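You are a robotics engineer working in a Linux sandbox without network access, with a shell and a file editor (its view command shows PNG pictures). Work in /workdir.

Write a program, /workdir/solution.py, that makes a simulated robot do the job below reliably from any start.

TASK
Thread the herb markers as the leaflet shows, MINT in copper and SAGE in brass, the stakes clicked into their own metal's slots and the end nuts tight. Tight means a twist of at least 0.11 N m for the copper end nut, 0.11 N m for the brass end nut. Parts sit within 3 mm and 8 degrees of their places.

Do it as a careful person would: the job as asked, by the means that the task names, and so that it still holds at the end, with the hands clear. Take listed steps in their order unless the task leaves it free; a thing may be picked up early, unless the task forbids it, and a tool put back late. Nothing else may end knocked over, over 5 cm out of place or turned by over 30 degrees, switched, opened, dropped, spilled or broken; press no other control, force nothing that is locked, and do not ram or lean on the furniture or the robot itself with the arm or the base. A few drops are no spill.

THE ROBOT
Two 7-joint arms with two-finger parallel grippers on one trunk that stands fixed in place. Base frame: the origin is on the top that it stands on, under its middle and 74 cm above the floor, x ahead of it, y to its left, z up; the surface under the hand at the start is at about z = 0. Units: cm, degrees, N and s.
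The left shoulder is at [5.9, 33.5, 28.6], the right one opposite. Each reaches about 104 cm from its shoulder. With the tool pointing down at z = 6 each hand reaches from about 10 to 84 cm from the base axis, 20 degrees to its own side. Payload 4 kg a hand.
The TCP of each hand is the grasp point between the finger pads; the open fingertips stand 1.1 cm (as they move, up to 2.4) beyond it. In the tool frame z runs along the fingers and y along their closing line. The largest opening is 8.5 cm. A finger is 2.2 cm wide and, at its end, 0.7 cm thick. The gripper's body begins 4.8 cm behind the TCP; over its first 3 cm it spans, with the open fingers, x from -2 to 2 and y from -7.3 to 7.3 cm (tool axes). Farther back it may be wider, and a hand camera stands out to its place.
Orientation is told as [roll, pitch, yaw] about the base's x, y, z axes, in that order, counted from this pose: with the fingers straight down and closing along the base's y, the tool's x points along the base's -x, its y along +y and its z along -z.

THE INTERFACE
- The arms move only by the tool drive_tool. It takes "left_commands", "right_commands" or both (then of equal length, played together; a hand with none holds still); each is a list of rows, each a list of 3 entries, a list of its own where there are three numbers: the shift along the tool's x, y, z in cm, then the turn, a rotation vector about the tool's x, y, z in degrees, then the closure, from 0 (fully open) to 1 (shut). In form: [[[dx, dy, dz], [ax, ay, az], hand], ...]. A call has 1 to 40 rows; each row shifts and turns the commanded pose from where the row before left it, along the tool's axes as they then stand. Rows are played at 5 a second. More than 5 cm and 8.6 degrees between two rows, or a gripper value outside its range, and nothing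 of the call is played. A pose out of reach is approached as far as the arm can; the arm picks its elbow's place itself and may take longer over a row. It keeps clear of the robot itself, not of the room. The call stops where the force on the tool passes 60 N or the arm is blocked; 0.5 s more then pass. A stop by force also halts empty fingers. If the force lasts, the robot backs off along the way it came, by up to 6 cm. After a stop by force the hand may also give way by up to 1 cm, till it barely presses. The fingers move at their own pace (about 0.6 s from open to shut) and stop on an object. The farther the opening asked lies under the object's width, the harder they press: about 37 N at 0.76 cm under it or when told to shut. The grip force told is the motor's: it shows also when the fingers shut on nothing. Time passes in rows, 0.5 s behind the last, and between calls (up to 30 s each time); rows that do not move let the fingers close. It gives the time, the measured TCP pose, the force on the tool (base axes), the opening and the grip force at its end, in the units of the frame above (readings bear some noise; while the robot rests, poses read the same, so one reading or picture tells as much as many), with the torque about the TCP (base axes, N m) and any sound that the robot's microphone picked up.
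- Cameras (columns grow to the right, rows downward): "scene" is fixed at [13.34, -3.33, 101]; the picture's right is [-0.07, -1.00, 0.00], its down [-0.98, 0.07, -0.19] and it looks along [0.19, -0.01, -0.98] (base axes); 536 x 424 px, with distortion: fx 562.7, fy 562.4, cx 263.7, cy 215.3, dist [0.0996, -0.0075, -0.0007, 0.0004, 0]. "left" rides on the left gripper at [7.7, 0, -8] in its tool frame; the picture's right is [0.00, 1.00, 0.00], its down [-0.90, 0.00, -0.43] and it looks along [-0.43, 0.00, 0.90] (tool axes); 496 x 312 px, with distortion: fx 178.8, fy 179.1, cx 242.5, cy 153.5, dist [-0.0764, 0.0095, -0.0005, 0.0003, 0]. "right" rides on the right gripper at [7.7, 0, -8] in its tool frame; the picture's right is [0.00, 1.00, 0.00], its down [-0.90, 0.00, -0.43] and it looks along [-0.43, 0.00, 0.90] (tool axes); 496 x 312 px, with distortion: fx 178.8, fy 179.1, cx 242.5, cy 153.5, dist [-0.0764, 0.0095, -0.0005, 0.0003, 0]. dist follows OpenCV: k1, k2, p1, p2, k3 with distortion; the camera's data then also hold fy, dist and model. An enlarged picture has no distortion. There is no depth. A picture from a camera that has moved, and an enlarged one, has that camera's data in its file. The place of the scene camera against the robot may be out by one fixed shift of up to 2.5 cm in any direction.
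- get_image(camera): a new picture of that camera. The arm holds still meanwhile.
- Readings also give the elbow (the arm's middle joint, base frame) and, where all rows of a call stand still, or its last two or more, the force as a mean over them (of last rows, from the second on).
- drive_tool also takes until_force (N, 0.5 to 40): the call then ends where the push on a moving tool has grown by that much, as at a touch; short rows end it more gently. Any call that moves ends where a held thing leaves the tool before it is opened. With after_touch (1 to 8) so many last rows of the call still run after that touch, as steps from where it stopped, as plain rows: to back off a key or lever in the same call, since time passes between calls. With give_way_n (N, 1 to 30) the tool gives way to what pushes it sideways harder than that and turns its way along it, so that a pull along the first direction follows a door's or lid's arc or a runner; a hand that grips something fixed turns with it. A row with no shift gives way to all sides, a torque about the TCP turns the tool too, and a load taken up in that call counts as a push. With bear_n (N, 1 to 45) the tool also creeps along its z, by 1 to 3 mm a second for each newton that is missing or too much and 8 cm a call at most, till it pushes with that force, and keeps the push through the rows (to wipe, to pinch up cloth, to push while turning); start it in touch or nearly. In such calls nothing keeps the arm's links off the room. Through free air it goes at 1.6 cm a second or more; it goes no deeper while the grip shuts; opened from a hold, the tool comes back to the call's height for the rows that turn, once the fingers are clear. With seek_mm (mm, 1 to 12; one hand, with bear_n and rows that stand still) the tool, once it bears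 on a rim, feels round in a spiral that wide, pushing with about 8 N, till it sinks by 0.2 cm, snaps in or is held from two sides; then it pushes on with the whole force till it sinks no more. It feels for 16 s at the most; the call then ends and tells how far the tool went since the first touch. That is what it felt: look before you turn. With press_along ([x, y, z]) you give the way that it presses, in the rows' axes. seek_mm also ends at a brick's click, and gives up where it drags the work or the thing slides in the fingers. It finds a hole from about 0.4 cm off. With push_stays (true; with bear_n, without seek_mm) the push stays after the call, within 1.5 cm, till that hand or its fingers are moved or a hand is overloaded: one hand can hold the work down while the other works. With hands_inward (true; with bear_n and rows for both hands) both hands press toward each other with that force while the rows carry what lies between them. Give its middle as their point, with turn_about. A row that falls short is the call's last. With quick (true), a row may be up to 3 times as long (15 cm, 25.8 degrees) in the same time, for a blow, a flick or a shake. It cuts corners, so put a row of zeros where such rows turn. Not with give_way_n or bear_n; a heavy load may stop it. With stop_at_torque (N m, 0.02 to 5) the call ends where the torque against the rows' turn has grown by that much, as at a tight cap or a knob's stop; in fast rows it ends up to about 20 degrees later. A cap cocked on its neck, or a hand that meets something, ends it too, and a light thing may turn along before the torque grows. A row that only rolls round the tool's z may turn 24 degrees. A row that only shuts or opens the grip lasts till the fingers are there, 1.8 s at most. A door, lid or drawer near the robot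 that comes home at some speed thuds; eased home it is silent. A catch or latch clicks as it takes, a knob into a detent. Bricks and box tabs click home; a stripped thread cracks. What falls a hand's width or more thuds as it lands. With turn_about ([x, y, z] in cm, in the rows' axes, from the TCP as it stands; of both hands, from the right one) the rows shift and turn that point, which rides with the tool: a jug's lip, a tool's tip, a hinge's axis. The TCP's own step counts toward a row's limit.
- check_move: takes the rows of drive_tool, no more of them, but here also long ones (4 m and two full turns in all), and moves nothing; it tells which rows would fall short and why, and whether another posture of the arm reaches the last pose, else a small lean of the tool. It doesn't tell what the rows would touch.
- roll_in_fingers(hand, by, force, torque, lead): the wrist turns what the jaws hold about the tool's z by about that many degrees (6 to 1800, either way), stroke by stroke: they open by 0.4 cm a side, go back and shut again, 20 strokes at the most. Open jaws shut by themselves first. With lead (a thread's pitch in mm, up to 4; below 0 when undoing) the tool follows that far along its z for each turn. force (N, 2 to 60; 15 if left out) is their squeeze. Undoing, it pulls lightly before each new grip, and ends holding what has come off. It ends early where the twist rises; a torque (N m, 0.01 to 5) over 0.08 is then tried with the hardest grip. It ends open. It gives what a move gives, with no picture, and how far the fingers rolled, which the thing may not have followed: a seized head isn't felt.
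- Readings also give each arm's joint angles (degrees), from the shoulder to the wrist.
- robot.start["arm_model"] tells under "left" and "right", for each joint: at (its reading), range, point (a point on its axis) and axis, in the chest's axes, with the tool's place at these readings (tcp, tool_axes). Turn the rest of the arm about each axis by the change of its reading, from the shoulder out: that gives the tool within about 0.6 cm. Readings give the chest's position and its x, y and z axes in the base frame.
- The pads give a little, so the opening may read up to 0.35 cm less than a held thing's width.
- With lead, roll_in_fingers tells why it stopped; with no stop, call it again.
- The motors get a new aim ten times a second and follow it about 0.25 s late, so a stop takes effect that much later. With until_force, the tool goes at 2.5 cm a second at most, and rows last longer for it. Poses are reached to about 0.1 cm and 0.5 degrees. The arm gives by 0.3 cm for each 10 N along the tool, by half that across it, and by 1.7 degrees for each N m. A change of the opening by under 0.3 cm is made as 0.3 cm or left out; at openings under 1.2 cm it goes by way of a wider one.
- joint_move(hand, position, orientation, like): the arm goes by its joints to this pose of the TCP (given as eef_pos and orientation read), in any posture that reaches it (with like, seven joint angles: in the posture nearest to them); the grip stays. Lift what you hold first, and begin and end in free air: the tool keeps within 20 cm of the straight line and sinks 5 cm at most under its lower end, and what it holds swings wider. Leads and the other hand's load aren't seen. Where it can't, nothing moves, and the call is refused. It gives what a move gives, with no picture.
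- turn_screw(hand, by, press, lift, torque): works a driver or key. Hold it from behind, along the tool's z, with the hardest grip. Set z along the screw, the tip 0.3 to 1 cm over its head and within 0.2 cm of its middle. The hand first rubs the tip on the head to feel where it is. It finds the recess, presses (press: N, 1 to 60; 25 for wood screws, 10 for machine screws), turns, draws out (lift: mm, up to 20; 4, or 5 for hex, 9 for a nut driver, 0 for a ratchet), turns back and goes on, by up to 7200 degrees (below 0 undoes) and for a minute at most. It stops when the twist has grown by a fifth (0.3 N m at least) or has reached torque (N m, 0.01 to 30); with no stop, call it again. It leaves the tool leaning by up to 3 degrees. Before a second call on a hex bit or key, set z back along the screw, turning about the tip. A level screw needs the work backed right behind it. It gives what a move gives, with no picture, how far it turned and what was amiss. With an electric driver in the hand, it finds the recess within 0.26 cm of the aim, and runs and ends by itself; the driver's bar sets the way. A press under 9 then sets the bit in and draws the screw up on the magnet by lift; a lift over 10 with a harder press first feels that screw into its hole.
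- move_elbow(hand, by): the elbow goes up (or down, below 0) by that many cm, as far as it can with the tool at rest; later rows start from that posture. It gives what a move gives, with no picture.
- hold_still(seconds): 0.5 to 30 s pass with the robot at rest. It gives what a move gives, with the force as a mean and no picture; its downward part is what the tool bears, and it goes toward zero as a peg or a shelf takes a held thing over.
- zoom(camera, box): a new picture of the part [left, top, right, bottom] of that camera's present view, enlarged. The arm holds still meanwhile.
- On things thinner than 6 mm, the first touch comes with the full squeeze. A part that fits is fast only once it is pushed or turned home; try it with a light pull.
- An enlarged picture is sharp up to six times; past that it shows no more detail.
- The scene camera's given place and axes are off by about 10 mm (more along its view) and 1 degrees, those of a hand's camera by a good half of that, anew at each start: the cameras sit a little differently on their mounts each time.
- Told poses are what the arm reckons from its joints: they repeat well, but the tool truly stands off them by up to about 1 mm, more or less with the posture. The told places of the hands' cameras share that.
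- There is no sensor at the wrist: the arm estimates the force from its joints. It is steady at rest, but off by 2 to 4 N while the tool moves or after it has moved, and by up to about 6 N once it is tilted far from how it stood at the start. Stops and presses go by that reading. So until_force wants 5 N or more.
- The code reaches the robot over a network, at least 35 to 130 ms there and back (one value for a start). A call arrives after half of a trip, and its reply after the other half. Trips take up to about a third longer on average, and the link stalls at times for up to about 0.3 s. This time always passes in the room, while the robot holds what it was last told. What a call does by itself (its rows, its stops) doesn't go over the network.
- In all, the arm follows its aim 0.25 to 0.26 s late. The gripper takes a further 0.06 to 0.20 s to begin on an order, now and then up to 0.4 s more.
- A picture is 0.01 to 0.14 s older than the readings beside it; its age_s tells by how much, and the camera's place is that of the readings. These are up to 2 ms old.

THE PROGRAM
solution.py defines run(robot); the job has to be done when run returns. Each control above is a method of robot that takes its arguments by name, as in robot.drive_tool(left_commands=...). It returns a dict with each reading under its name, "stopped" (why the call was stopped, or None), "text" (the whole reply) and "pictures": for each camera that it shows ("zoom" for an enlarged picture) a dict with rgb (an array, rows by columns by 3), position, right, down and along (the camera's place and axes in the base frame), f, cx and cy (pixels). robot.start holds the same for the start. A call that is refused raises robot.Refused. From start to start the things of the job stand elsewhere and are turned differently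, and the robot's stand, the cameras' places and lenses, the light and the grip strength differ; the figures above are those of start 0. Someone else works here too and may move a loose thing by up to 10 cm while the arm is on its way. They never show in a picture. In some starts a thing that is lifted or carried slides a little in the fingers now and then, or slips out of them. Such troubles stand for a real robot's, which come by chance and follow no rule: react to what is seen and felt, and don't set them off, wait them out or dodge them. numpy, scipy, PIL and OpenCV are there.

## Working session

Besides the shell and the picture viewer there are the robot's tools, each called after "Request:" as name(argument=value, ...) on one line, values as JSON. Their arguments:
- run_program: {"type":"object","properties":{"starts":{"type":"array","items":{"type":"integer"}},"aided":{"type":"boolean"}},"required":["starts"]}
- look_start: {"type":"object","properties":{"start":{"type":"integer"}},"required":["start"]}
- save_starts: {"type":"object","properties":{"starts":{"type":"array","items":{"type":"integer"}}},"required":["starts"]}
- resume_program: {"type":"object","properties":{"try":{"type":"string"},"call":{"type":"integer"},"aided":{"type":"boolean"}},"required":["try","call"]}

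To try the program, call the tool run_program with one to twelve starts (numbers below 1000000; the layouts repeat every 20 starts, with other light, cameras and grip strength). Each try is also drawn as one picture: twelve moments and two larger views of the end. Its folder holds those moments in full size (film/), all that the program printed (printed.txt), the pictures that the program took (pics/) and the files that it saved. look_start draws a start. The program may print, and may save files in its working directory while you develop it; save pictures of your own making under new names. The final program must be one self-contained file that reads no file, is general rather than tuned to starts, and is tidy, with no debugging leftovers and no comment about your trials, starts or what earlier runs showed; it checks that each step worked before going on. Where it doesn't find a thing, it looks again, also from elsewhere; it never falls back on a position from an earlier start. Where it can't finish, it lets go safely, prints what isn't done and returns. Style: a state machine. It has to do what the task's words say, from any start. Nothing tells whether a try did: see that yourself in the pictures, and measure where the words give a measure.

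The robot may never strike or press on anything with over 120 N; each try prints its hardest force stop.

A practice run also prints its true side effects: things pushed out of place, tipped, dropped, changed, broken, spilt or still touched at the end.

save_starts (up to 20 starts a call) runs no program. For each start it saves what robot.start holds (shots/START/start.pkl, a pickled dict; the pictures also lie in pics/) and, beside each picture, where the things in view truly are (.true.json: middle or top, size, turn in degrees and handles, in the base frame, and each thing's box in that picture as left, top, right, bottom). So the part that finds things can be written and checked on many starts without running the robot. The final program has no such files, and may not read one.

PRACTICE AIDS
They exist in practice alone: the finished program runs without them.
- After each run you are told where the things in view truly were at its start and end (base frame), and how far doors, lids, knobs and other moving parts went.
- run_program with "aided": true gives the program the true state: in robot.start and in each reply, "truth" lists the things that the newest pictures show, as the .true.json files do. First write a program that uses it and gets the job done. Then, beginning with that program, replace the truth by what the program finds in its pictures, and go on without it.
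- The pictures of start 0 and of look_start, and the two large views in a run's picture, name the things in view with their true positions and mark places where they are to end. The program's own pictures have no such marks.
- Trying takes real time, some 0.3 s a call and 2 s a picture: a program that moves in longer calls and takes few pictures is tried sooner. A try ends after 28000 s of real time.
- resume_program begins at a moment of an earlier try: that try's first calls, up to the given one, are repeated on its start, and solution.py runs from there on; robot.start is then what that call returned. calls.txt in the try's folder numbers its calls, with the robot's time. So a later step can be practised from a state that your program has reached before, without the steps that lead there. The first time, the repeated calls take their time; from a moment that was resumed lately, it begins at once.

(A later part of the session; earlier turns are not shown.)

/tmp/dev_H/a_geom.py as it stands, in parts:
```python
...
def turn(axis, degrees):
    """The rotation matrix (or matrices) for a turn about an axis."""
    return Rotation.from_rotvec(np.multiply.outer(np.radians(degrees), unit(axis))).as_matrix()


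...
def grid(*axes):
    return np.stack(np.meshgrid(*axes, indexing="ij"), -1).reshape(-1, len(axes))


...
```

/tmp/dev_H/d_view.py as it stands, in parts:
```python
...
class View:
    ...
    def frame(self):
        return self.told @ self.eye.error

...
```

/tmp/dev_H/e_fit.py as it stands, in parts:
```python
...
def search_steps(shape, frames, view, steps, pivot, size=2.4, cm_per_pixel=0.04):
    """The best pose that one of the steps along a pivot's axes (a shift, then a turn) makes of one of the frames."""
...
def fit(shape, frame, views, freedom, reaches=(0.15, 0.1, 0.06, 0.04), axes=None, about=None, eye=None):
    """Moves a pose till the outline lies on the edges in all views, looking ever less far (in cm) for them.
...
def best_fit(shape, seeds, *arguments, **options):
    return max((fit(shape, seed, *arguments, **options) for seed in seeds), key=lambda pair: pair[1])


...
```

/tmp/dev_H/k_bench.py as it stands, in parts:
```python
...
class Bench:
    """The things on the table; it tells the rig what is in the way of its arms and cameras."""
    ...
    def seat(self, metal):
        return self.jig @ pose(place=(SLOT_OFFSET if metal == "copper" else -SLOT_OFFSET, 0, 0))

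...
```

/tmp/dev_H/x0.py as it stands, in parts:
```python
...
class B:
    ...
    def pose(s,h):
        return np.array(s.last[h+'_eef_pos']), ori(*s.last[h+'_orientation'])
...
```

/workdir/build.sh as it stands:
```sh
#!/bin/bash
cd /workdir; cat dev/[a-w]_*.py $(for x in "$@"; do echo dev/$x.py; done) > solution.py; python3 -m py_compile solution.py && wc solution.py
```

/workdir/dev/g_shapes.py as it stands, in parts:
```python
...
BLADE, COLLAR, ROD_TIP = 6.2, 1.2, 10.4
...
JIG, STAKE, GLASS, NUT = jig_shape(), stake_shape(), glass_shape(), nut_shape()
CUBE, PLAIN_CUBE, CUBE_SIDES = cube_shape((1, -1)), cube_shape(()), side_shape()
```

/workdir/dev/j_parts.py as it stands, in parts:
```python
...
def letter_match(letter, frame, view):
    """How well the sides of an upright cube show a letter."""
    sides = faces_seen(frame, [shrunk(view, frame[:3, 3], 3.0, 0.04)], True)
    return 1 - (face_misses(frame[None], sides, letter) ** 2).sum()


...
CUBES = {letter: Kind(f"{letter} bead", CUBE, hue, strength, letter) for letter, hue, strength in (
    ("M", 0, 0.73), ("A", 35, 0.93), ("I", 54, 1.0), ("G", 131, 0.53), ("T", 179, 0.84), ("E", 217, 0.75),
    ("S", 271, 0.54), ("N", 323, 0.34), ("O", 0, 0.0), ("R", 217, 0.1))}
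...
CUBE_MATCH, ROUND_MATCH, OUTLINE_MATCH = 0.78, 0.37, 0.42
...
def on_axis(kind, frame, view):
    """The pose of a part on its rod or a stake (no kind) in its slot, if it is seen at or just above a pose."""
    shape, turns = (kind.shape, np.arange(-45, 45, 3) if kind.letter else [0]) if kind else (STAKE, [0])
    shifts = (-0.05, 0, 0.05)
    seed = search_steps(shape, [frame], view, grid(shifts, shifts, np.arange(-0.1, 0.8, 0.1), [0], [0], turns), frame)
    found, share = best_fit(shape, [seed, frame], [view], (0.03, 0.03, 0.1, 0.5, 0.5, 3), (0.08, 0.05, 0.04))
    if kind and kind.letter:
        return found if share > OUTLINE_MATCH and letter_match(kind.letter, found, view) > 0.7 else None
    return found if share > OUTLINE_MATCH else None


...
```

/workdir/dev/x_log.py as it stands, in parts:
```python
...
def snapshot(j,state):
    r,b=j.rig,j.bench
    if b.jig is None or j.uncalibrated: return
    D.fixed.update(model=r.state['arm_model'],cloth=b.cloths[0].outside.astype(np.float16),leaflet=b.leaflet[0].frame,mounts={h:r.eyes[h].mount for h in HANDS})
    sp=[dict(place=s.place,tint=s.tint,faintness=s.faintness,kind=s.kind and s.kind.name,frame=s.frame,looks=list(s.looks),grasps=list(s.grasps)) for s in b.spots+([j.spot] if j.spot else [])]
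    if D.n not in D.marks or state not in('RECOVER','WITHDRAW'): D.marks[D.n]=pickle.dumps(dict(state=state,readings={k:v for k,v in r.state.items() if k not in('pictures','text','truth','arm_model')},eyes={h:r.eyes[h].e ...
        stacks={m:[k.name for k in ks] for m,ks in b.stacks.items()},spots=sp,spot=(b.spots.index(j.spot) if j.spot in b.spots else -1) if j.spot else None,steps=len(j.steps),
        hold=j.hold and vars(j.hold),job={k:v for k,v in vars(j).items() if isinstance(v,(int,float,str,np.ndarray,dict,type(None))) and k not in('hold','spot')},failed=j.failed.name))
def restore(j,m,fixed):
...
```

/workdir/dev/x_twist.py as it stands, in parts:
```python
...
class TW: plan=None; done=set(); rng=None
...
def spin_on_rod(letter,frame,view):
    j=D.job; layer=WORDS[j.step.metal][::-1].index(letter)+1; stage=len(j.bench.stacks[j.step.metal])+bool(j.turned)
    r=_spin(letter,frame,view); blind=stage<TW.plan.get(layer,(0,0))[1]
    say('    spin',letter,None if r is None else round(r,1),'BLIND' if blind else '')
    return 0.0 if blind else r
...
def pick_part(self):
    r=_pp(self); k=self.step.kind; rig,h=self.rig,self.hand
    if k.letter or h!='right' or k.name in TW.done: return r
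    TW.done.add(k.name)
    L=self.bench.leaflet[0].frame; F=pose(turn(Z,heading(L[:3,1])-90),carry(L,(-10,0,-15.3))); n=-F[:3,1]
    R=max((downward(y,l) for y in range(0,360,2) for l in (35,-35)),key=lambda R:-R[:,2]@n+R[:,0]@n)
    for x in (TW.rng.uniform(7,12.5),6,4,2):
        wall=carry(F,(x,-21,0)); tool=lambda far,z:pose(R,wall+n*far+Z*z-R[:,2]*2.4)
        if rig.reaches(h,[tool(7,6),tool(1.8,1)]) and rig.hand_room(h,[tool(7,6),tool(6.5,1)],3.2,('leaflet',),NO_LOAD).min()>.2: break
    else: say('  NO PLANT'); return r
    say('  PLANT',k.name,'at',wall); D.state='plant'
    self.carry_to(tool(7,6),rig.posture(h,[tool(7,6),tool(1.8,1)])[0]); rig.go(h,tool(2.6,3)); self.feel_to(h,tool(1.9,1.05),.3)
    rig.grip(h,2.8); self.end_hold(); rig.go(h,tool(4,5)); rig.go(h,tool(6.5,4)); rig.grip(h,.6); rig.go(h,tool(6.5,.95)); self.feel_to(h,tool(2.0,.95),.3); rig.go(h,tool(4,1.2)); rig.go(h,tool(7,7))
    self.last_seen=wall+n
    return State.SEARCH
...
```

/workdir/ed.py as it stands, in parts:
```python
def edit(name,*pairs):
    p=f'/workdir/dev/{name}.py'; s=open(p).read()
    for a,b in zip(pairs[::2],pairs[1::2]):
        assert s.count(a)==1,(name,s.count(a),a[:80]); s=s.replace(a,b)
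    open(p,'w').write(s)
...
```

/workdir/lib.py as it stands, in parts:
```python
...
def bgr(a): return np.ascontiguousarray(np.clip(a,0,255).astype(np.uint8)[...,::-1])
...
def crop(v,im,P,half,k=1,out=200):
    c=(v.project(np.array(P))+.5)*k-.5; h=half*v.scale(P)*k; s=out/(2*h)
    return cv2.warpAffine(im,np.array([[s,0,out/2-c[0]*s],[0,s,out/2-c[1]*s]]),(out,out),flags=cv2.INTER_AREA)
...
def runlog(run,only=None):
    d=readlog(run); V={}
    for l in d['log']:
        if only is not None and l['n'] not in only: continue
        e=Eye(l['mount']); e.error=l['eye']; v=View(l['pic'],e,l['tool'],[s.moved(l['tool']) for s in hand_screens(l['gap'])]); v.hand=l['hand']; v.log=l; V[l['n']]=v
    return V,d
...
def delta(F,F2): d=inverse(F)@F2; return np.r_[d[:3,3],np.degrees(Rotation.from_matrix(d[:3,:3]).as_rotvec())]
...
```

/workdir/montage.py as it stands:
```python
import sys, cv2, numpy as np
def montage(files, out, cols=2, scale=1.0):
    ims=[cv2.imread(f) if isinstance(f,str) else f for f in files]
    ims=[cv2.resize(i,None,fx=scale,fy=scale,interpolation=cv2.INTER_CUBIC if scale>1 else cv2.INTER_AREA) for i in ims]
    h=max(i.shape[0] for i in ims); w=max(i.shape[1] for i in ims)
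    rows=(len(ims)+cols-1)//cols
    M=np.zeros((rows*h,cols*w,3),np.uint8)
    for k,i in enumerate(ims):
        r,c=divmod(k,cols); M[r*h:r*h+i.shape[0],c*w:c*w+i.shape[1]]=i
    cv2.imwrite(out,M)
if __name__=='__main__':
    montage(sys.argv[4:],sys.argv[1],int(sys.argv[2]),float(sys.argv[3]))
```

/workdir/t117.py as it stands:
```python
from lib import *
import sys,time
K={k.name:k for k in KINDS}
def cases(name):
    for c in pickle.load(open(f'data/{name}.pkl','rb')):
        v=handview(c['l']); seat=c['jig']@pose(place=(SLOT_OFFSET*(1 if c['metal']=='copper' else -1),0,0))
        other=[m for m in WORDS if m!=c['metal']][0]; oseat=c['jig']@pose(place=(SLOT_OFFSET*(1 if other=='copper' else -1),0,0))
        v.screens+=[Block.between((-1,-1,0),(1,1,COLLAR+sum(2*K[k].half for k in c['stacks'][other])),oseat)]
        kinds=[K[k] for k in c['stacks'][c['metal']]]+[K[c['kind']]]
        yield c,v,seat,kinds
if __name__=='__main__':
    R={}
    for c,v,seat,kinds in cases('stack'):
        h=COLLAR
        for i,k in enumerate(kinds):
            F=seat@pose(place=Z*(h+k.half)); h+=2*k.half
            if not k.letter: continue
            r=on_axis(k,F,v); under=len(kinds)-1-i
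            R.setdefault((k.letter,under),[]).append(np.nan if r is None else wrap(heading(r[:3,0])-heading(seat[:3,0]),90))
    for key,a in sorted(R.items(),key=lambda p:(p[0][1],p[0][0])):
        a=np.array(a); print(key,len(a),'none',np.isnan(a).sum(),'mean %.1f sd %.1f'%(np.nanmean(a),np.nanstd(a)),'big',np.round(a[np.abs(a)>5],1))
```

```bash
cd /workdir; cat dev/e_fit.py; grep -n "PLAN\|spin\|TWIST\|on_axis\|SETBACK\|^== " runs/050_start10/trace.txt | cut -c1-220 | sed -n 1,90p
```

```text
# ---------------------------------------------------------------- fitting outlines to pictures

def crease(a, b, face, other=None, step=0.2):
    """Rows of point, direction and the two faces' normals along a straight edge."""
    a, b = np.array(a, float), np.array(b, float)
    count = max(int(np.linalg.norm(b - a) / step), 1)
    points = a + np.outer((np.arange(count) + 0.7) / (count + 0.4), b - a)
    return np.hstack([points, np.tile([*unit(b - a), *face, *(face if other is None else other)], (count, 1))])


def rectangle(half_x, half_y, z=0.0, middle=(0, 0), step=0.2):
    corners = np.array([(1, 1, 0), (-1, 1, 0), (-1, -1, 0), (1, -1, 0)]) * (half_x, half_y, 0) + (*middle, z)
    return np.vstack([crease(corners[i - 1], corners[i], Z, step=step) for i in range(4)])


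def ring(radius, z, face, other=None, count=20):
    """A round edge about the z axis; the faces' normals are given as outward and upward parts."""
    out = turn(Z, (np.arange(count) + 0.5) * 360 / count) @ X
    normals = [out * n[0] + Z * n[1] for n in (face, face if other is None else other)]
    return np.hstack([out * radius + Z * z, np.cross(Z, out), *normals])


def lathe(profile, count=28):
    """Points and normals of the smooth skin that a profile of radius and height sweeps about z, foot first."""
    profile = np.array(profile, float)
    slope = unit(np.gradient(profile, axis=0))
    out = (turn(Z, np.linspace(0, 360, count + 1)) @ X)[None]
    points = out * profile[:, None, :1] + Z * profile[:, None, 1:]
    return np.concatenate([points, out * slope[:, None, 1:] - Z * slope[:, None, :1]], axis=-1)


class Shape:
    """The edges and smooth skins of a thing, and the blocks of it that may hide them."""

    def __init__(self, edges, skins=(), screens=()):
        self.edges, self.skins, self.screens = np.vstack(edges), skins, screens

    def outline(self, eye):
        """The points and directions of the lines that show from a place in the thing's own axes."""
        e = self.edges
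        rays = unit(eye - e[:, :3])
        rows = [e[np.maximum((rays * e[:, 6:9]).sum(axis=1), (rays * e[:, 9:]).sum(axis=1)) > 0.12, :6]]
        for skin in self.skins:
            facing = ((eye - skin[..., :3]) * skin[..., 3:]).sum(axis=-1)
            for a, b in ((np.s_[:-1], np.s_[1:]), (np.s_[:, :-1], np.s_[:, 1:])):
                cross = facing[a] * facing[b] < 0
                share = (facing[a][cross] / (facing[a][cross] - facing[b][cross]))[:, None]
                limb = skin[a][cross] * (1 - share) + skin[b][cross] * share
                rows.append(np.hstack([limb[:, :3], unit(np.cross(limb[:, 3:], eye - limb[:, :3]))]))
        rows = np.vstack(rows)
        for screen in self.screens:
            rows = rows[~screen.hides(eye, rows[:, :3])]
        return rows[:, :3], rows[:, 3:]

    def drawn(self, frame, view):
        """The outline's points that the view shows, with their pixels and their normals in the picture."""
        points, along = self.outline(carry(inverse(frame), view.place))
        shown = view.shows(carry(frame, points))
        points, along = points[shown], along[shown]
        at = view.project(carry(frame, points))
        tangents = unit(view.project(carry(frame, points + 0.01 * along)) - at)
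        return points, at, tangents[:, ::-1] * (1, -1)


BINS = 12


def edge_maps(view):
    """For each direction, how clearly an edge crosses it at each pixel, from 0 to 1."""
    image = cv2.GaussianBlur(view.rgb, (0, 0), 0.7)
    dx, dy = (cv2.Sobel(image, cv2.CV_32F, *order) / 8 for order in ((1, 0), (0, 1)))
    xx, yy, xy = (dx * dx).sum(axis=2), (dy * dy).sum(axis=2), (dx * dy).sum(axis=2)
    total = xx + yy + 1e-6
    faint = 2.5 * np.sqrt(np.median(total)) + 0.04 * cv2.GaussianBlur(image.max(axis=2), (0, 0), 3) + 0.5
    seen = ndimage.binary_erosion(view.seen, iterations=2)
    clear = total / (total + faint ** 2) * seen
    angles = np.arange(BINS) * np.pi / BINS
    return np.stack([clear * (((c * c * xx + 2 * c * s * xy + s * s * yy) / total) ** 3 - 0.25)
                     for c, s in zip(np.cos(angles), np.sin(angles))]).astype(np.float32) / 0.75


def bins_of(normals):
    return np.round(np.arctan2(normals[:, 1], normals[:, 0]) * BINS / np.pi).astype(int) % BINS


def search_plane(shape, views, low, high, height, rotations, cm_per_pixel, most=1, apart=3.0):
    """The likeliest poses of a thing whose origin lies in a patch of a level plane, best first."""
    aboves = [from_above(view, low, high, height, cm_per_pixel) for view in views]
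    plane, (columns, rows), (u0, v0) = aboves[0].plane, aboves[0].size, aboves[0].size // 2
    scores = np.zeros((len(rotations), rows, columns), np.float32)
    for above in aboves:
        maps = np.pad(edge_maps(above), ((0, 0), (v0, v0), (u0, u0)))
        for rotation, layer in zip(rotations, scores):
            _, at, normals = shape.drawn(pose(rotation, plane[v0, u0]), above)
            total = np.zeros_like(layer)
            for (u, v), k in zip(np.round(at).astype(int), bins_of(normals)):
                total += maps[k, v:v + rows, u:u + columns]
            layer += total / max(len(at), 1)
    found = []
    for _ in range(most):
        k, v, u = np.unravel_index(scores.argmax(), scores.shape)
        found.append(pose(rotations[k], plane[v, u]))
        near = np.linalg.norm(plane - plane[v, u], axis=-1) < apart
        for rotation, layer in zip(rotations, scores):
            if np.trace(rotation.T @ rotations[k]) > 2.96:
                layer[near] = -1
    return found


def search_steps(shape, frames, view, steps, pivot, size=2.4, cm_per_pixel=0.04):
    """The best pose that one of the steps along a pivot's axes (a shift, then a turn) makes of one of the frames."""
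    turns = pivot[:3, :3] @ Rotation.from_rotvec(steps[:, 3:], degrees=True).as_matrix()
    places, shown = carry(pivot, steps[:, :3]), shape.drawn(frames[0], view)[0]
    small = shrunk(view, carry(frames[0], shown.mean(axis=0) if len(shown) else np.zeros(3)), size, cm_per_pixel)
    maps = edge_maps(small)
    scores = np.tile(-0.02 * (steps ** 2 / np.maximum(steps ** 2, 1e-9).max(axis=0)).sum(axis=1), (len(frames), 1))
    for frame, row in zip(frames, scores):
        points, _, normals = shape.drawn(frame, small)
        for point, k in zip(carry(inverse(pivot) @ frame, points), bins_of(normals)):
            u, v = np.clip(np.round(small.project(places + turns @ point)), 0, small.size - 1).astype(int).T
            row += maps[k, v, u] / len(points)
    k, best = np.unravel_index(scores.argmax(), scores.shape)
    return pose(turns[best], places[best]) @ inverse(pivot) @ frames[k]


def edges_near(shape, frame, view, reach):
    """For each outline point, the edge in the picture within so many pixels across it."""
    points, at, normals = shape.drawn(frame, view)
    if not len(points):
        return points, normals, np.zeros(0), np.zeros(0), np.zeros(0)
    steps = np.arange(-np.ceil(reach) - 2, np.ceil(reach) + 2.1, 0.5)
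    lines = at[:, None] + steps[:, None] * normals[:, None]
    beside = (normals[:, ::-1] * (1, -1))[:, None] * np.clip(0.035 * view.scale(frame[:3, 3]), 1, 3)
    profile = sum(sample(view.smooth, lines + k * beside) for k in (-1, -0.5, 0, 0.5, 1)) / 5
    slope, steps = np.linalg.norm(profile[:, 4:] - profile[:, :-4], axis=-1) / 2, steps[2:-2]
    peaks = (slope[:, 1:-1] >= slope[:, :-2]) & (slope[:, 1:-1] > slope[:, 2:])
    faint = 1.5 + 0.02 * profile.max(axis=-1).mean(axis=1)
    merit = peaks * np.sqrt(slope[:, 1:-1]) * np.exp(-(steps[1:-1] / reach) ** 2)
    rows, k = np.arange(len(points)), merit.argmax(axis=1) + 1
    before, top, after = slope[rows, k - 1], slope[rows, k], slope[rows, k + 1]
    offsets = steps[k] + 0.25 * (before - after) / np.minimum(before - 2 * top + after, -1e-6)
    clear = top ** 2 / (top ** 2 + faint ** 2) * peaks.any(axis=1)
    return points, normals, (at * normals).sum(axis=1) + offsets, clear, offsets


def fit(shape, frame, views, freedom, reaches=(0.15, 0.1, 0.06, 0.04), axes=None, about=None, eye=None):
    """Moves a pose till the outline lies on the edges in all views, looking ever less far (in cm) for them.

    Freedom is how far it may be off along the axes and about a point (its own, if none are given).
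    With an eye, that camera's error is found as well. Gives the pose and the share of the outline that fits.
    """
    pivot = pose(frame[:3, :3] if axes is None else axes, frame[:3, 3] if about is None else about)
    own, first_error = inverse(pivot) @ frame, np.eye(4) if eye is None else eye.error
    spread = np.concatenate([freedom, [0.8, 0.8, 0.8, 1, 1, 1] if eye else []])
    spread = spread * np.resize([1, 1, 1] + [np.pi / 180] * 3, len(spread))
    state = np.zeros(len(spread))

    def placed(values):
        if eye:
            eye.error = first_error @ nudge(values[6:])
        return pivot @ nudge(values[:6]) @ own

    for reach in reaches:
        pixels = [max(reach * view.scale(frame[:3, 3]), 2.0) for view in views]
        found = [edges_near(shape, placed(state), view, px) for view, px in zip(views, pixels)]
        trust = np.concatenate([f[3] * min(1.0, 40 / max(len(f[3]), 1)) for f in found])
        widths = np.concatenate([np.full(len(f[3]), px / 3) for f, px in zip(found, pixels)])

        def misses(values):
            at = placed(values)
            return np.concatenate([(view.project(carry(at, points)) * normals).sum(axis=1) - edges
                                   for view, (points, normals, edges, *_) in zip(views, found)])

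        slopes = np.column_stack([(misses(state + 1e-4 * e) - misses(state)) / 1e-4 for e in np.eye(len(state))])
        for _ in range(4):
            miss = misses(state)
            weighted = slopes.T * trust / (1 + (miss / widths) ** 2) ** 2 / widths ** 2
            state = state - np.linalg.solve(weighted @ slopes + np.diag(spread ** -2.0),
                                            weighted @ miss + state / spread ** 2)
    frame = placed(state)
    return frame, float(np.mean([agreement(shape, frame, view) for view in views]))


def best_fit(shape, seeds, *arguments, **options):
    return max((fit(shape, seed, *arguments, **options) for seed in seeds), key=lambda pair: pair[1])


def agreement(shape, frame, view, within=0.025):
    """The share of the outline that has an edge on it."""
    pixels = max(within * view.scale(frame[:3, 3]), 1.0)
    clear, offsets = edges_near(shape, frame, view, 2.5 * pixels)[3:]
    return float((clear * np.exp(-(offsets / pixels) ** 2 / 2)).sum() / max(len(clear), 8))
1:== SURVEY after #0 t=0 : copper stake in its slot
16:== CALIBRATE after #12 t=17 : copper stake in its slot
31:== CALIBRATE after #24 t=82 : copper stake in its slot
50:PLAN brass {1: (45, 2), 3: (-20, 5), 4: (9, 6)}
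51:== NEXT_STEP after #37 t=124 : brass stake in its slot
52:== FIND_STAKE after #37 t=124 : brass stake in its slot
59:== PICK_STAKE after #41 t=159 : brass stake in its slot
68:== HAND_OVER after #48 t=182 : brass stake in its slot
81:== INSERT after #59 t=210 : brass stake in its slot
98:== PRESS after #68 t=221 : brass stake in its slot
108:== CHECK after #77 t=233 : brass stake in its slot
113:    on_axis: share 0.76 letter None off [-0.    0.01  0.04 -0.1  -0.03 -0.  ] [truth threading jig err [-4.49 -0.47  3.74] yaw -173.0]
114:== NEXT_STEP after #80 t=235 : glass bead on the brass stake
115:== FIND_PART after #80 t=235 : glass bead on the brass stake
123:== FIND_PART after #85 t=245 : glass bead on the brass stake
124:== PICK_PART after #85 t=245 : glass bead on the brass stake
136:  PLANT glass bead at [ 53.68 -15.55   0.  ]
148:== SEARCH after #104 t=276 : glass bead on the brass stake
154:== FIND_PART after #107 t=290 : glass bead on the brass stake
161:== FIND_PART after #111 t=302 : glass bead on the brass stake
162:== PICK_PART after #111 t=302 : glass bead on the brass stake
175:== THREAD after #119 t=320 : glass bead on the brass stake
192:== CHECK after #129 t=334 : glass bead on the brass stake
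197:    on_axis: share 0.67 letter None off [-0.01 -0.01  0.07  0.14 -0.02 -0.  ] [truth round glass bead err [ 0.09 -0.09  0.07] yaw -134.0]
198:== NEXT_STEP after #132 t=336 : E bead on the brass stake
199:== FIND_PART after #132 t=336 : E bead on the brass stake
206:== FIND_PART after #137 t=346 : E bead on the brass stake
207:== PICK_PART after #137 t=346 : E bead on the brass stake
219:== THREAD after #145 t=356 : E bead on the brass stake
236:== CHECK after #155 t=370 : E bead on the brass stake
241:    on_axis: share 0.57 None
242:== CHECK after #158 t=372 : E bead on the brass stake
247:    on_axis: share 0.34 None
248:== CHECK after #161 t=380 : E bead on the brass stake
253:    on_axis: share 0.37 None
254:== CHECK after #164 t=385 : E bead on the brass stake
259:    on_axis: share 0.46 None
260:  SETBACK not to be seen: E bead on the brass stake
261:== RECOVER after #167 t=390 : E bead on the brass stake
262:== SEARCH after #167 t=390 : E bead on the brass stake
268:== FIND_PART after #169 t=405 : E bead on the brass stake
269:== SEARCH after #169 t=405 : E bead on the brass stake
275:== FIND_PART after #171 t=411 : E bead on the brass stake
281:== FIND_PART after #175 t=424 : E bead on the brass stake
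282:== SEARCH after #175 t=424 : E bead on the brass stake
288:== FIND_PART after #177 t=427 : E bead on the brass stake
294:== FIND_PART after #181 t=438 : E bead on the brass stake
295:== SEARCH after #181 t=438 : E bead on the brass stake
301:== FIND_PART after #184 t=445 : E bead on the brass stake
309:== FIND_PART after #189 t=458 : E bead on the brass stake
318:== FIND_PART after #195 t=474 : E bead on the brass stake
326:== FIND_PART after #200 t=484 : E bead on the brass stake
327:== SEARCH after #200 t=484 : E bead on the brass stake
333:== FIND_PART after #203 t=492 : E bead on the brass stake
342:== FIND_PART after #209 t=510 : E bead on the brass stake
349:== FIND_PART after #213 t=519 : E bead on the brass stake
350:== SEARCH after #213 t=519 : E bead on the brass stake
356:== FIND_PART after #216 t=528 : E bead on the brass stake
364:== FIND_PART after #221 t=541 : E bead on the brass stake
372:== FIND_PART after #226 t=553 : E bead on the brass stake
380:== FIND_PART after #231 t=566 : E bead on the brass stake
387:== FIND_PART after #235 t=574 : E bead on the brass stake
388:== SEARCH after #235 t=574 : E bead on the brass stake
395:== FIND_PART after #238 t=584 : E bead on the brass stake
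401:== FIND_PART after #242 t=597 : E bead on the brass stake
408:== FIND_PART after #246 t=604 : E bead on the brass stake
409:== SEARCH after #246 t=604 : E bead on the brass stake
416:== FIND_PART after #249 t=623 : E bead on the brass stake
423:== FIND_PART after #253 t=636 : E bead on the brass stake
430:== FIND_PART after #258 t=647 : E bead on the brass stake
438:== FIND_PART after #263 t=659 : E bead on the brass stake
445:== FIND_PART after #268 t=670 : E bead on the brass stake
453:== FIND_PART after #273 t=680 : E bead on the brass stake
461:== FIND_PART after #278 t=695 : E bead on the brass stake
462:== SEARCH after #278 t=695 : E bead on the brass stake
468:== FIND_PART after #281 t=717 : E bead on the brass stake
474:== FIND_PART after #285 t=733 : E bead on the brass stake
480:== FIND_PART after #289 t=740 : E bead on the brass stake
487:== FIND_PART after #294 t=758 : E bead on the brass stake
494:== FIND_PART after #299 t=770 : E bead on the brass stake
495:== SEARCH after #299 t=770 : E bead on the brass stake
501:== FIND_PART after #301 t=786 : E bead on the brass stake
509:== FIND_PART after #306 t=798 : E bead on the brass stake
515:== FIND_PART after #310 t=807 : E bead on the brass stake
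516:== SEARCH after #310 t=807 : E bead on the brass stake
522:== FIND_PART after #313 t=814 : E bead on the brass stake
531:== FIND_PART after #319 t=829 : E bead on the brass stake
538:== FIND_PART after #324 t=842 : E bead on the brass stake
545:== FIND_PART after #329 t=858 : E bead on the brass stake
546:== SEARCH after #329 t=858 : E bead on the brass stake
```

```bash
cd /workdir; cat lib.py; cat mkstack.py; cat t121.py; cat ed.py; for s in 19 18 12 5 3; do echo "--- $s"; grep -n "PLAN\|spin\|TWIST\|SETBACK\|== SQUARE\|== CHECK" runs/050_start$s/trace.txt | cut -c1-100 | tr '\n' ';' | sed 's/  */ /g' | cut -c1-1500; echo; done
```

```text
# offline helpers (dev only)
import glob, pickle, os
for f in sorted(glob.glob('/workdir/dev/[a-w]_*.py')): exec(compile(open(f).read(),f,'exec'))
from montage import montage
np.set_printoptions(precision=2,suppress=True,linewidth=170)
def bgr(a): return np.ascontiguousarray(np.clip(a,0,255).astype(np.uint8)[...,::-1])
def ortho(v,x0,x1,y0,y1,z=0,res=.25):
    xs=np.arange(x1,x0,-res); ys=np.arange(y1,y0,-res); P=grid(xs,ys,[z]).reshape(len(xs),len(ys),3)
    im=bgr(v.colours(P,v.rgb)); at=v.project(P); loc=carry(inverse(v.frame),P)
    im[~((at>=0)&(at<v.size)).all(-1)|(loc[...,2]<.35*np.linalg.norm(loc,axis=-1))]=0
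    for x in range(int(np.ceil(x0/10))*10,int(x1),10): cv2.line(im,(0,int((x1-x)/res)),(8,int((x1-x)/res)),(0,0,255)); cv2.putText(im,str(x),(8,int((x1-x)/res)+3),0,.35,(0,0,255))
    for y in range(int(np.ceil(y0/10))*10,int(y1),10): cv2.line(im,(int((y1-y)/res),im.shape[0]-1),(int((y1-y)/res),im.shape[0]-30),(0,0,255)); cv2.putText(im,str(y),(int((y1-y)/res)+1,im.shape[0]-3),0,.35,(0,0,255))
    return im
def load(path):
    d=pickle.load(open(path,'rb')); eyes={h:Eye(next((inverse(l['tool'])@camera_pose(l['pic']) for l in d['log'] if l['hand']==h),np.eye(4))) for h in HANDS}; d['eyes']=eyes; d['views']={}
    for l in d['log']:
        v=View(l['pic'],eyes[l['hand']],l['tool'],[s.moved(l['tool']) for s in hand_screens(l['gap'])]); v.hand=l['hand']; v.tag=l['tag']; v.gap=l['gap']
        d['views'].setdefault(l['tag'],[]).append(v)
    return d
def overlay(v,shape,frame,col=(0,255,0),im=None,k=1):
    if im is None: im=cv2.resize(bgr(v.rgb),None,fx=k,fy=k,interpolation=cv2.INTER_CUBIC)
    _,at,n=shape.drawn(frame,v)
    for p in at: cv2.circle(im,tuple(np.round(((p+.5)*k-.5)*16).astype(int)),14,col,-1,cv2.LINE_AA,4)
    return im
def crop(v,im,P,half,k=1,out=200):
    c=(v.project(np.array(P))+.5)*k-.5; h=half*v.scale(P)*k; s=out/(2*h)
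    return cv2.warpAffine(im,np.array([[s,0,out/2-c[0]*s],[0,s,out/2-c[1]*s]]),(out,out),flags=cv2.INTER_AREA)
def dims(make,p0,items,iters=3,reach=.06,names=None):
    """items: (frame, views, freedom, eye). alternates pose fits with a joint linear step on the dimensions."""
    p=np.array(p0,float)
    for it in range(iters):
        S=make(p); H=np.eye(len(p))*10; g=np.zeros(len(p)); q=[]
        for item in items:
            fr,views,free,eye=item
            fr,a=fit(S,fr,views,free,(reach,reach*.7),eye=eye); item[0]=fr; q.append(a); Js=[];rs=[];ws=[]
            for v in views:
                px=max(reach*v.scale(fr[:3,3]),2); pts,n,t,c,off=edges_near(S,fr,v,px)
                if len(pts)<5: continue
                f=lambda P,F=fr:(v.project(carry(F,P))*n).sum(1); base=f(pts); cols=[]; e=carry(inverse(fr),v.place); P0=S.outline(e)[0]
                idx=[np.argmin(np.linalg.norm(P0-x,axis=1)) for x in pts]
                for k in range(len(p)):
                    P1=make(p+1e-5*np.eye(len(p))[k]).outline(e)[0]
                    cols.append((f(P1[idx])-base)/1e-5 if len(P1)==len(P0) else base*0)
                cols+=[(f(pts,fr@nudge(1e-5*e6))-base)/1e-5 for e6 in np.eye(6)]
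                if eye:
                    e0=eye.error
                    for e6 in np.eye(6): eye.error=e0@nudge(1e-5*e6); cols.append((f(pts)-base)/1e-5)
                    eye.error=e0
                Js.append(np.column_stack(cols)); rs.append(off); ws.append(c/(1+(off/(px/2))**2)**2)
            J=np.vstack(Js); r=np.concatenate(rs); w=np.concatenate(ws); A=(J.T*w)@J; b=(J.T*w)@r; n_=len(p)
            sp=np.array(list(free)+([.8,.8,.8,1,1,1] if eye else []))*np.resize([1,1,1]+[np.pi/180]*3,J.shape[1]-n_)
            Bi=np.linalg.inv(A[n_:,n_:]+np.diag(sp**-2.)); H+=A[:n_,:n_]-A[:n_,n_:]@Bi@A[n_:,:n_]; g+=b[:n_]-A[:n_,n_:]@Bi@b[n_:]
        p=p+np.linalg.solve(H,g); print(np.array2string(p,precision=3),'agree',np.round(np.mean(q),2),np.round(np.min(q),2))
    return p
def loadall(ss=(0,1,3,4,5,6,7,8,9)):
    E=pickle.load(open('/workdir/data/eyes.pkl','rb')); D={}
    for s in ss:
        D[s]=load(f'/workdir/data/{s}.pkl')
        for h in HANDS: D[s]['eyes'][h].error=E[s][h]
    return D

def start_views(s,d):
    st=pickle.load(open(f'/workdir/shots/{s}/start.pkl','rb')); out=[]
    st=d['start']
    for h in HANDS:
        T=pose(Rotation.from_euler("xyz",st[h+"_orientation"],degrees=True).as_matrix()@DOWN,st[h+"_eef_pos"])
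        out.append(View(st['pictures'][h],d['eyes'][h],T,[b.moved(T) for b in hand_screens(8.5)]))
    return out
def parts_of(d): return {k:t for k,t in d['truth'].items() if ('bead' in k or 'glass' in k or 'nut' in k) and 'board' not in k}
def readlog(run):
    p=f'/workdir/runs/{run}/'; d=pickle.load(open(p+'log.pkl','rb')) if os.path.exists(p+'log.pkl') else dict(log=[])
    if os.path.exists(p+'stream.pkl'):
        f=open(p+'stream.pkl','rb')
        try:
            while 1: d['log'].append(pickle.load(f))
        except (EOFError,pickle.UnpicklingError): pass
    return d
def runlog(run,only=None):
    d=readlog(run); V={}
    for l in d['log']:
        if only is not None and l['n'] not in only: continue
        e=Eye(l['mount']); e.error=l['eye']; v=View(l['pic'],e,l['tool'],[s.moved(l['tool']) for s in hand_screens(l['gap'])]); v.hand=l['hand']; v.log=l; V[l['n']]=v
    return V,d
def tf(F): return f'{F[:3,3]} z{F[:3,2]} head {heading(F[:3,0]):.1f}'
def delta(F,F2): d=inverse(F)@F2; return np.r_[d[:3,3],np.degrees(Rotation.from_matrix(d[:3,:3]).as_rotvec())]
def handview(l):
    pic=dict(l['pic']); pic['rgb']=cv2.imdecode(pic['rgb'],1); e=Eye(l['mount']); e.error=l['eye']
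    return View(pic,e,l['tool'],[s.moved(l['tool']) for s in hand_screens(l['gap'])])
# data set: check views with the stack on the rod
from lib import *
import re,sys
out=[]
for run in sorted(os.path.basename(p) for r in sys.argv[2:] for p in glob.glob(f'runs/{r}_start*')):
    d=readlog(run); L={l['n']:l for l in d['log']}; ns=sorted(L)
    for n,m in sorted(d['marks'].items()):
        m=pickle.loads(m)
        if m['state']!='CHECK': continue
        step=STEPS[len(STEPS)-m['steps']]
        if not step.kind or step.kind is GLASS_BEAD: continue
        later=[L[k] for k in ns if k>n][:4]; jig=m['jig']
        for l in later:
            if not l['tag'].endswith('check'): break
            names=[a for a,_ in l.get('drawn',[])]
            if 'JIG' in names: jig=[F for a,F in l['drawn'] if a=='JIG'][-1]; continue
            l=dict(l); l['pic']=dict(l['pic']); l['pic']['rgb']=cv2.imencode('.png',l['pic']['rgb'])[1]
            out.append(dict(run=run,l=l,jig=jig,metal=step.metal,kind=step.kind.name,stacks=m['stacks'],tight=m['job']['tight'])); break
    print(run,len(out),flush=True)
pickle.dump(out,open(f'data/{sys.argv[1]}.pkl','wb'))
from t119 import *
from t119 import _fs
def spins(letter,frame,view,shape,w=.5):
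    small=shrunk(view,frame[:3,3],3.0,0.04)
    lib.faces_seen=only_sides
    moves=np.diag([.01,.01,.02,2,2,2])[[0,1,2,5]]; rows=[]
    for s in range(-40,45,10):
        F,m=align_cube(frame@pose(turn(Z,s)),[small],letter,moves,6)
        if m>CUBE_MATCH:
            G,share=fit(shape,F,[view],(0.03,0.03,0.03,0.5,0.5,3),(0.06,0.04)); rows.append((m+w*share,wrap(heading(G[:3,0])-heading(frame[:3,0]),90),m,share))
    lib.faces_seen=_fs
    return max(rows)[1:] if rows else (np.nan,)*3
if __name__=='__main__':
  for shape in (SIDES,PLAIN_CUBE):
    R={}
    for c,v,seat,kinds in cases('stack'):
        h=COLLAR
        for i,k in enumerate(kinds):
            F=seat@pose(place=Z*(h+k.half)); h+=2*k.half
            if not k.letter or not v.frames(carry(F,.9*grid((-1,1),(-1,1),(-1,1)))).all(): continue
            under=len(kinds)-1-i
            R.setdefault((k.letter,min(under,1)),[]).append(spins(k.letter,F,v,shape))
    for key,a in sorted(R.items(),key=lambda p:(p[0][1],p[0][0])):
        a=np.array(a); print(key,len(a),'%.1f sd %.1f max %.1f'%(a[:,0].mean(),a[:,0].std(),abs(a[:,0]).max()),'share %.2f'%a[:,2].min(),end=' | ')
    print()
def edit(name,*pairs):
    p=f'/workdir/dev/{name}.py'; s=open(p).read()
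    for a,b in zip(pairs[::2],pairs[1::2]):
        assert s.count(a)==1,(name,s.count(a),a[:80]); s=s.replace(a,b)
    open(p,'w').write(s)
def between(name,a,b,new):
    p=f'/workdir/dev/{name}.py'; s=open(p).read(); i=s.index(a); j=s.index(b,i) if b else len(s)
    open(p,'w').write(s[:i]+new+s[j:])
--- 19
50:PLAN copper {1: (25, 4), 2: (-7, 6), 3: (-7, 6)};109:== CHECK after #78 t=251 : copper stake in its slot;137: PLANT glass bead at [ 49.02 -23.22 0. ];221:== CHECK after #148 t=391 : glass bead on the copper stake;265:== CHECK after #174 t=426 : T bead on the copper stake;272: spin T 25.5 BLIND;291: SETBACK the fingers did not close on it;337:== CHECK after #215 t=484 : N bead on the copper stake;344: spin T 26.0 BLIND;345: spin N -7.0 BLIND;393:== CHECK after #247 t=538 : I bead on the copper stake;400: spin T 26.0 BLIND;401: spin N -7.0 BLIND;402: spin I -6.9 BLIND;440:== CHECK after #273 t=568 : M bead on the copper stake;447: spin T 24.5 ;448: spin N -6.7 BLIND;449: spin I -6.9 BLIND;450: spin M -0.2 ;451: TWIST N bead 23.8;459: def square(self): say(' TWIST',self.twist.kind.name,round(self.twist.angle,1)); return _s;

--- 18
50:PLAN brass {1: (45, 2), 3: (-20, 5), 4: (9, 6)};108:== CHECK after #77 t=233 : brass stake in its slot;137: PLANT glass bead at [ 54.97 -17.76 0. ];222:== CHECK after #148 t=365 : glass bead on the brass stake;266:== CHECK after #174 t=406 : E bead on the brass stake;272:== CHECK after #177 t=407 : E bead on the brass stake;279: spin E 44.5 BLIND;318:== CHECK after #203 t=443 : G bead on the brass stake;325: spin E None ;326: spin G -0.0 ;366:== CHECK after #230 t=479 : A bead on the brass stake;373: spin E 43.9 ;374: spin G -1.2 ;375: spin A -20.5 BLIND;376: TWIST G bead 44.4;384: def square(self): say(' TWIST',self.twist.kind.name,round(self.twist.angle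,1)); return _s;

--- 12
50:PLAN brass {2: (35, 3), 3: (12, 6)};108:== CHECK after #77 t=234 : brass stake in its slot;136: PLANT glass bead at [51.5 -7. 0. ];227:== CHECK after #153 t=441 : glass bead on the brass stake;271:== CHECK after #179 t=478 : E bead on the brass stake;278: spin E -0.2 ;317:== CHECK after #206 t=509 : G bead on the brass stake;324: spin E -0.2 ;325: spin G 35.4 BLIND;366:== CHECK after #233 t=550 : A bead on the brass stake;373: spin E 0.3 ;374: spin G 34.6 ;375: spin A 12.6 BLIND;376: TWIST A bead 33.9;384: def square(self): say(' TWIST',self.twist.kind.name,round(self.twist.angle,1)); return _s;

--- 5
50:PLAN copper {1: (25, 4), 2: (-7, 6), 3: (-7, 6)};108:== CHECK after #77 t=238 : copper stake in its slot;138: PLANT glass bead at [ 49.33 -19.75 0. ];223:== CHECK after #149 t=384 : glass bead on the copper stake;247: SETBACK the fingers did not close on it;292:== CHECK after #189 t=460 : T bead on the copper stake;299: spin T 25.2 BLIND;365:== CHECK after #233 t=516 : N bead on the copper stake;372: spin T 24.4 BLIND;373: spin N -7.7 BLIND;420:== CHECK after #265 t=563 : I bead on the copper stake;427: spin T 24.2 BLIND;428: spin N -9.3 BLIND;429: spin I -6.8 BLIND;532:== CHECK after #334 t=691 : M bead on the copper stake;539: spin T 26.0 ;540: spin N -7.4 BLIND;541: spin I -6.2 BLIND;542: spin M 0.2 ;543: TWIST N bead 25.3;551: def square(self): say(' TWIST',self.twist.kind.name,round(self.twist.angle,1)); return _s;

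--- 3
50:PLAN copper {1: (-40, 3), 4: (-8, 6), 2: (15, 5)};109:== CHECK after #78 t=230 : copper stake in its slot;145: PLANT glass bead at [ 57.3 -20.5 0. ];236:== CHECK after #159 t=429 : glass bead on the copper stake;280:== CHECK after #185 t=463 : T bead on the copper stake;287: spin T -40.8 BLIND;302: SETBACK the N bead is not where it was;376:== CHECK after #242 t=553 : N bead on the copper stake;383: spin T -39.4 BLIND;384: spin N 14.2 BLIND;423:== CHECK after #269 t=585 : I bead on the copper stake;430: spin T -39.1 ;431: spin N 14.9 BLIND;432: spin I 0.2 ;433: TWIST N bead -39.8;441: def square(self): say(' TWIST',self.twist.kind.name,round(self.twist.angle,1)); return _s;
```

```bash
cd /workdir; cat t119.py | head -30; cat > t123.py <<'E'
from lib import *
import lib
def cases(run):
    V,d=runlog(run); ns=sorted(V)
    for n,m in sorted(d['marks'].items()):
        m=pickle.loads(m)
        if m['state']!='CHECK': continue
        jig=m['jig']
        for k in [k for k in ns if k>n][:4]:
            l=V[k].log
            if not l['tag'].endswith('check'): break
            names=[a for a,_ in l.get('drawn',[])]
            if 'JIG' in names: jig=[F for a,F in l['drawn'] if a=='JIG'][-1]; continue
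            yield k,V[k],jig,m; break
def on_axis2(kind, frame, view):
    shifts=(-0.05,0,0.05); out=[]
    steps=grid(shifts,shifts,np.arange(-0.1,0.8,0.1),[0],[0],np.arange(-9,10,3))
    for spin in range(-36,45,18):
        seed=search_steps(CUBE,[frame@pose(turn(Z,spin))],view,steps,frame)
        F,share=fit(CUBE,seed,[view],(0.03,0.03,0.1,0.5,0.5,3),(0.08,0.05,0.04))
        out.append((round(share,2),round(letter_match(kind.letter,F,view),2),round(delta(frame,F)[5]),round(delta(frame,F)[2],2)))
    return out
if __name__=='__main__':
  for run in ('050_start10','050_start18'):
    for k,v,jig,m in cases(run):
        st=m['stacks'].get('brass')
        if not st or len(st)!=1: continue
        b=Bench.__new__(Bench); b.jig=jig; F=b.seat('brass')@pose(place=Z*(COLLAR+1.2+.9))
        print(run,k,on_axis2(CUBES['E'],F,v),spin_on_rod('E',F,v))
        cv2.imwrite(f'v/e_{run}_{k}.png',crop(v,bgr(v.rgb),F[:3,3],2.5,out=250))
E
python3 t123.py; python3 - <<'E'
import cv2,glob,numpy as np
cv2.imwrite('/workdir/v/m.png',np.hstack([cv2.imread(f) for f in sorted(glob.glob('/workdir/v/e_050*'))]))
E
```

```text
from t117 import *
SIDES=Shape([crease(a,b,X,step=.16)@np.kron(np.eye(4),turn(Z,s)) for s in (0,90,180,270) for a,b in (((.89,-.8,-.88),(.89,.8,-.88)),((.89,-.88,-.8),(.89,-.88,.6)),((.89,.88,-.8),(.89,.88,.6)))])
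def sidefaces(F,small): return [f for f in faces_seen(F,[small]) if f[1]<4]
import lib
_fs=lib.faces_seen
def only_sides(frame,views):
    r=[f for f in _fs(frame,views) if f[1]<4]; t=sum(f[2] for f in r); return [(v,k,w/t) for v,k,w in r]
def spin_of(letter,frame,view):
    small=shrunk(view,frame[:3,3],3.0,0.04)
    lib.faces_seen=only_sides
    moves=np.diag([.01,.01,.02,2,2,2])[[0,1,2,5]]
    F,m=max((align_cube(frame@pose(turn(Z,s)),[small],letter,moves,6) for s in range(-40,45,10)),key=lambda p:p[1])
    lib.faces_seen=_fs
    G,share=fit(SIDES,F,[view],(0.03,0.03,0.03,0.5,0.5,3),(0.06,0.04))
    y=lambda A:wrap(heading(A[:3,0])-heading(frame[:3,0]),90)
    return y(F),m,y(G),share,np.linalg.norm((F-frame)[:2,3])
if __name__=='__main__':
    R={}
    for c,v,seat,kinds in cases('stack'):
        h=COLLAR
        for i,k in enumerate(kinds):
            F=seat@pose(place=Z*(h+k.half)); h+=2*k.half
            if not k.letter or not v.frames(carry(F,.9*grid((-1,1),(-1,1),(-1,1)))).all(): continue
            under=len(kinds)-1-i
            R.setdefault((k.letter,under),[]).append(spin_of(k.letter,F,v))
    for key,a in sorted(R.items(),key=lambda p:(p[0][1],p[0][0])):
        a=np.array(a); print(key,len(a),'letter %.1f sd %.1f max %.1f'%(a[:,0].mean(),a[:,0].std(),abs(a[:,0]).max()),'match med %.2f min %.2f'%(np.median(a[:,1]),a[:,1].min()),'edges %.1f sd %.1f max %.1f'%(a[:,2].mean(),a[:,2].std(),abs(a[:,2]).max()),'share %.2f'%a[:,3].min(),'off %.2f'%a[:,4].max())
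050_start10 158 [(0.85, np.float64(0.84), -45, np.float64(0.31)), (0.29, np.float64(-0.22), -18, np.float64(0.18)), (0.26, np.float64(0.15), 0, np.float64(0.14)), (0.28, np.float64(-0.22), 21, np.float64(0.18)), (0.78, np.float64(0.84), 45, np.float64(0.15))] -44.873057644236695
050_start10 161 [(0.75, np.float64(0.85), -46, np.float64(-0.08)), (0.34, np.float64(-0.35), -11, np.float64(-0.0)), (0.34, np.float64(-0.37), -2, np.float64(-0.08)), (0.37, np.float64(0.31), 28, np.float64(-0.09)), (0.75, np.float64(0.85), 44, np.float64(-0.08))] -44.5465298215821
050_start10 164 [(0.8, np.float64(0.83), -45, np.float64(0.12)), (0.35, np.float64(-0.38), -12, np.float64(-0.04)), (0.37, np.float64(-0.39), -6, np.float64(0.08)), (0.29, np.float64(0.24), 25, np.float64(0.08)), (0.8, np.float64(0.82), 44, np.float64(0.12))] 43.66391989359211
050_start10 167 [(0.88, np.float64(0.82), -46, np.float64(0.09)), (0.36, np.float64(0.14), -16, np.float64(-0.02)), (0.36, np.float64(0.14), -12, np.float64(0.03)), (0.42, np.float64(0.2), 29, np.float64(0.07)), (0.88, np.float64(0.82), 44, np.float64(0.09))] 44.22396590273675
050_start18 177 [(0.72, np.float64(0.94), -44, np.float64(0.13)), (0.23, np.float64(0.13), -28, np.float64(0.17)), (0.25, np.float64(0.25), -9, np.float64(0.18)), (0.24, np.float64(0.27), 19, np.float64(0.14)), (0.81, np.float64(0.96), 45, np.float64(0.22))] -44.76117725563155
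050_start18 180 [(0.83, np.float64(0.9), -45, np.float64(0.1)), (0.41, np.float64(0.21), -26, np.float64(0.07)), (0.32, np.float64(0.07), 7, np.float64(0.02)), (0.34, np.float64(0.06), 8, np.float64(0.06)), (0.83, np.float64(0.9), 45, np.float64(0.1))] -44.977065654480626
```

```bash
cd /workdir; cat t117.py | head -30; cp dev/j_parts.py /tmp/j_old.py; python3 - <<'E'
from ed import *
edit('j_parts','''    shape, turns = (kind.shape, np.arange(-45, 45, 3) if kind.letter else [0]) if kind else (STAKE, [0])
    shifts = (-0.05, 0, 0.05)
    seed = search_steps(shape, [frame], view, grid(shifts, shifts, np.arange(-0.1, 0.8, 0.1), [0], [0], turns), frame)
    found, share = best_fit(shape, [seed, frame], [view], (0.03, 0.03, 0.1, 0.5, 0.5, 3), (0.08, 0.05, 0.04))
    if kind and kind.letter:
''','''    shape, shifts = kind.shape if kind else STAKE, (-0.05, 0, 0.05)
    spins, turns = (range(-36, 45, 18), range(-9, 10, 3)) if shape is CUBE else ([0], [0])
    steps = grid(shifts, shifts, np.arange(-0.1, 0.8, 0.1), [0], [0], turns)
    seeds = [search_steps(shape, [frame @ pose(turn(Z, spin))], view, steps, frame) for spin in spins]
    found, share = best_fit(shape, seeds + [frame], [view], (0.03, 0.03, 0.1, 0.5, 0.5, 3), (0.08, 0.05, 0.04))
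    if shape is CUBE:
''')
edit('x_log',"k not in('hold','spot')}","k not in('hold','spot','askew','twist')}")
E
cat > t124.py <<'E'
from t117 import *
def old(kind, frame, view):
    shape, turns = (kind.shape, np.arange(-45, 45, 3) if kind.letter else [0]) if kind else (STAKE, [0])
    shifts = (-0.05, 0, 0.05)
    seed = search_steps(shape, [frame], view, grid(shifts, shifts, np.arange(-0.1, 0.8, 0.1), [0], [0], turns), frame)
    found, share = best_fit(shape, [seed, frame], [view], (0.03, 0.03, 0.1, 0.5, 0.5, 3), (0.08, 0.05, 0.04))
    return found if share > OUTLINE_MATCH and letter_match(kind.letter, found, view) > 0.7 else None
import time
n=0;bad=0;R=[];t=0
for c,v,seat,kinds in cases('stack'):
    k=kinds[-1]
    if not k.letter: continue
    F=seat@pose(place=Z*(COLLAR+sum(2*q.half for q in kinds)-k.half)); a=old(k,F,v); t0=time.time(); b=on_axis(k,F,v); t+=time.time()-t0; n+=1
    if (a is None)!=(b is None): print(c['run'],k.name,a is None,b is None)
    elif a is not None: R.append(delta(a,b))
    G=F@pose(place=Z*1.8)
    if on_axis(k,G,v) is not None: print('false above',c['run'],k.name)
print(n,abs(np.array(R)).max(0),t/n)
E
python3 t124.py
```

```text
from lib import *
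import sys,time
K={k.name:k for k in KINDS}
def cases(name):
    for c in pickle.load(open(f'data/{name}.pkl','rb')):
        v=handview(c['l']); seat=c['jig']@pose(place=(SLOT_OFFSET*(1 if c['metal']=='copper' else -1),0,0))
        other=[m for m in WORDS if m!=c['metal']][0]; oseat=c['jig']@pose(place=(SLOT_OFFSET*(1 if other=='copper' else -1),0,0))
        v.screens+=[Block.between((-1,-1,0),(1,1,COLLAR+sum(2*K[k].half for k in c['stacks'][other])),oseat)]
        kinds=[K[k] for k in c['stacks'][c['metal']]]+[K[c['kind']]]
        yield c,v,seat,kinds
if __name__=='__main__':
    R={}
    for c,v,seat,kinds in cases('stack'):
        h=COLLAR
        for i,k in enumerate(kinds):
            F=seat@pose(place=Z*(h+k.half)); h+=2*k.half
            if not k.letter: continue
            r=on_axis(k,F,v); under=len(kinds)-1-i
            R.setdefault((k.letter,under),[]).append(np.nan if r is None else wrap(heading(r[:3,0])-heading(seat[:3,0]),90))
    for key,a in sorted(R.items(),key=lambda p:(p[0][1],p[0][0])):
        a=np.array(a); print(key,len(a),'none',np.isnan(a).sum(),'mean %.1f sd %.1f'%(np.nanmean(a),np.nanstd(a)),'big',np.round(a[np.abs(a)>5],1))
219 [0.04 0.05 0.09 0.28 0.29 2.54] 0.11192007587380605
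```

```bash
cd /workdir; python3 - <<'E'
from ed import *
edit('x_twist',"if k.letter or h!='right' or k.name in TW.done","if k.shape is not NUT or k.name in TW.done")
E
./build.sh x_log x_twist
```

```text
  2757  16955 143684 solution.py
```

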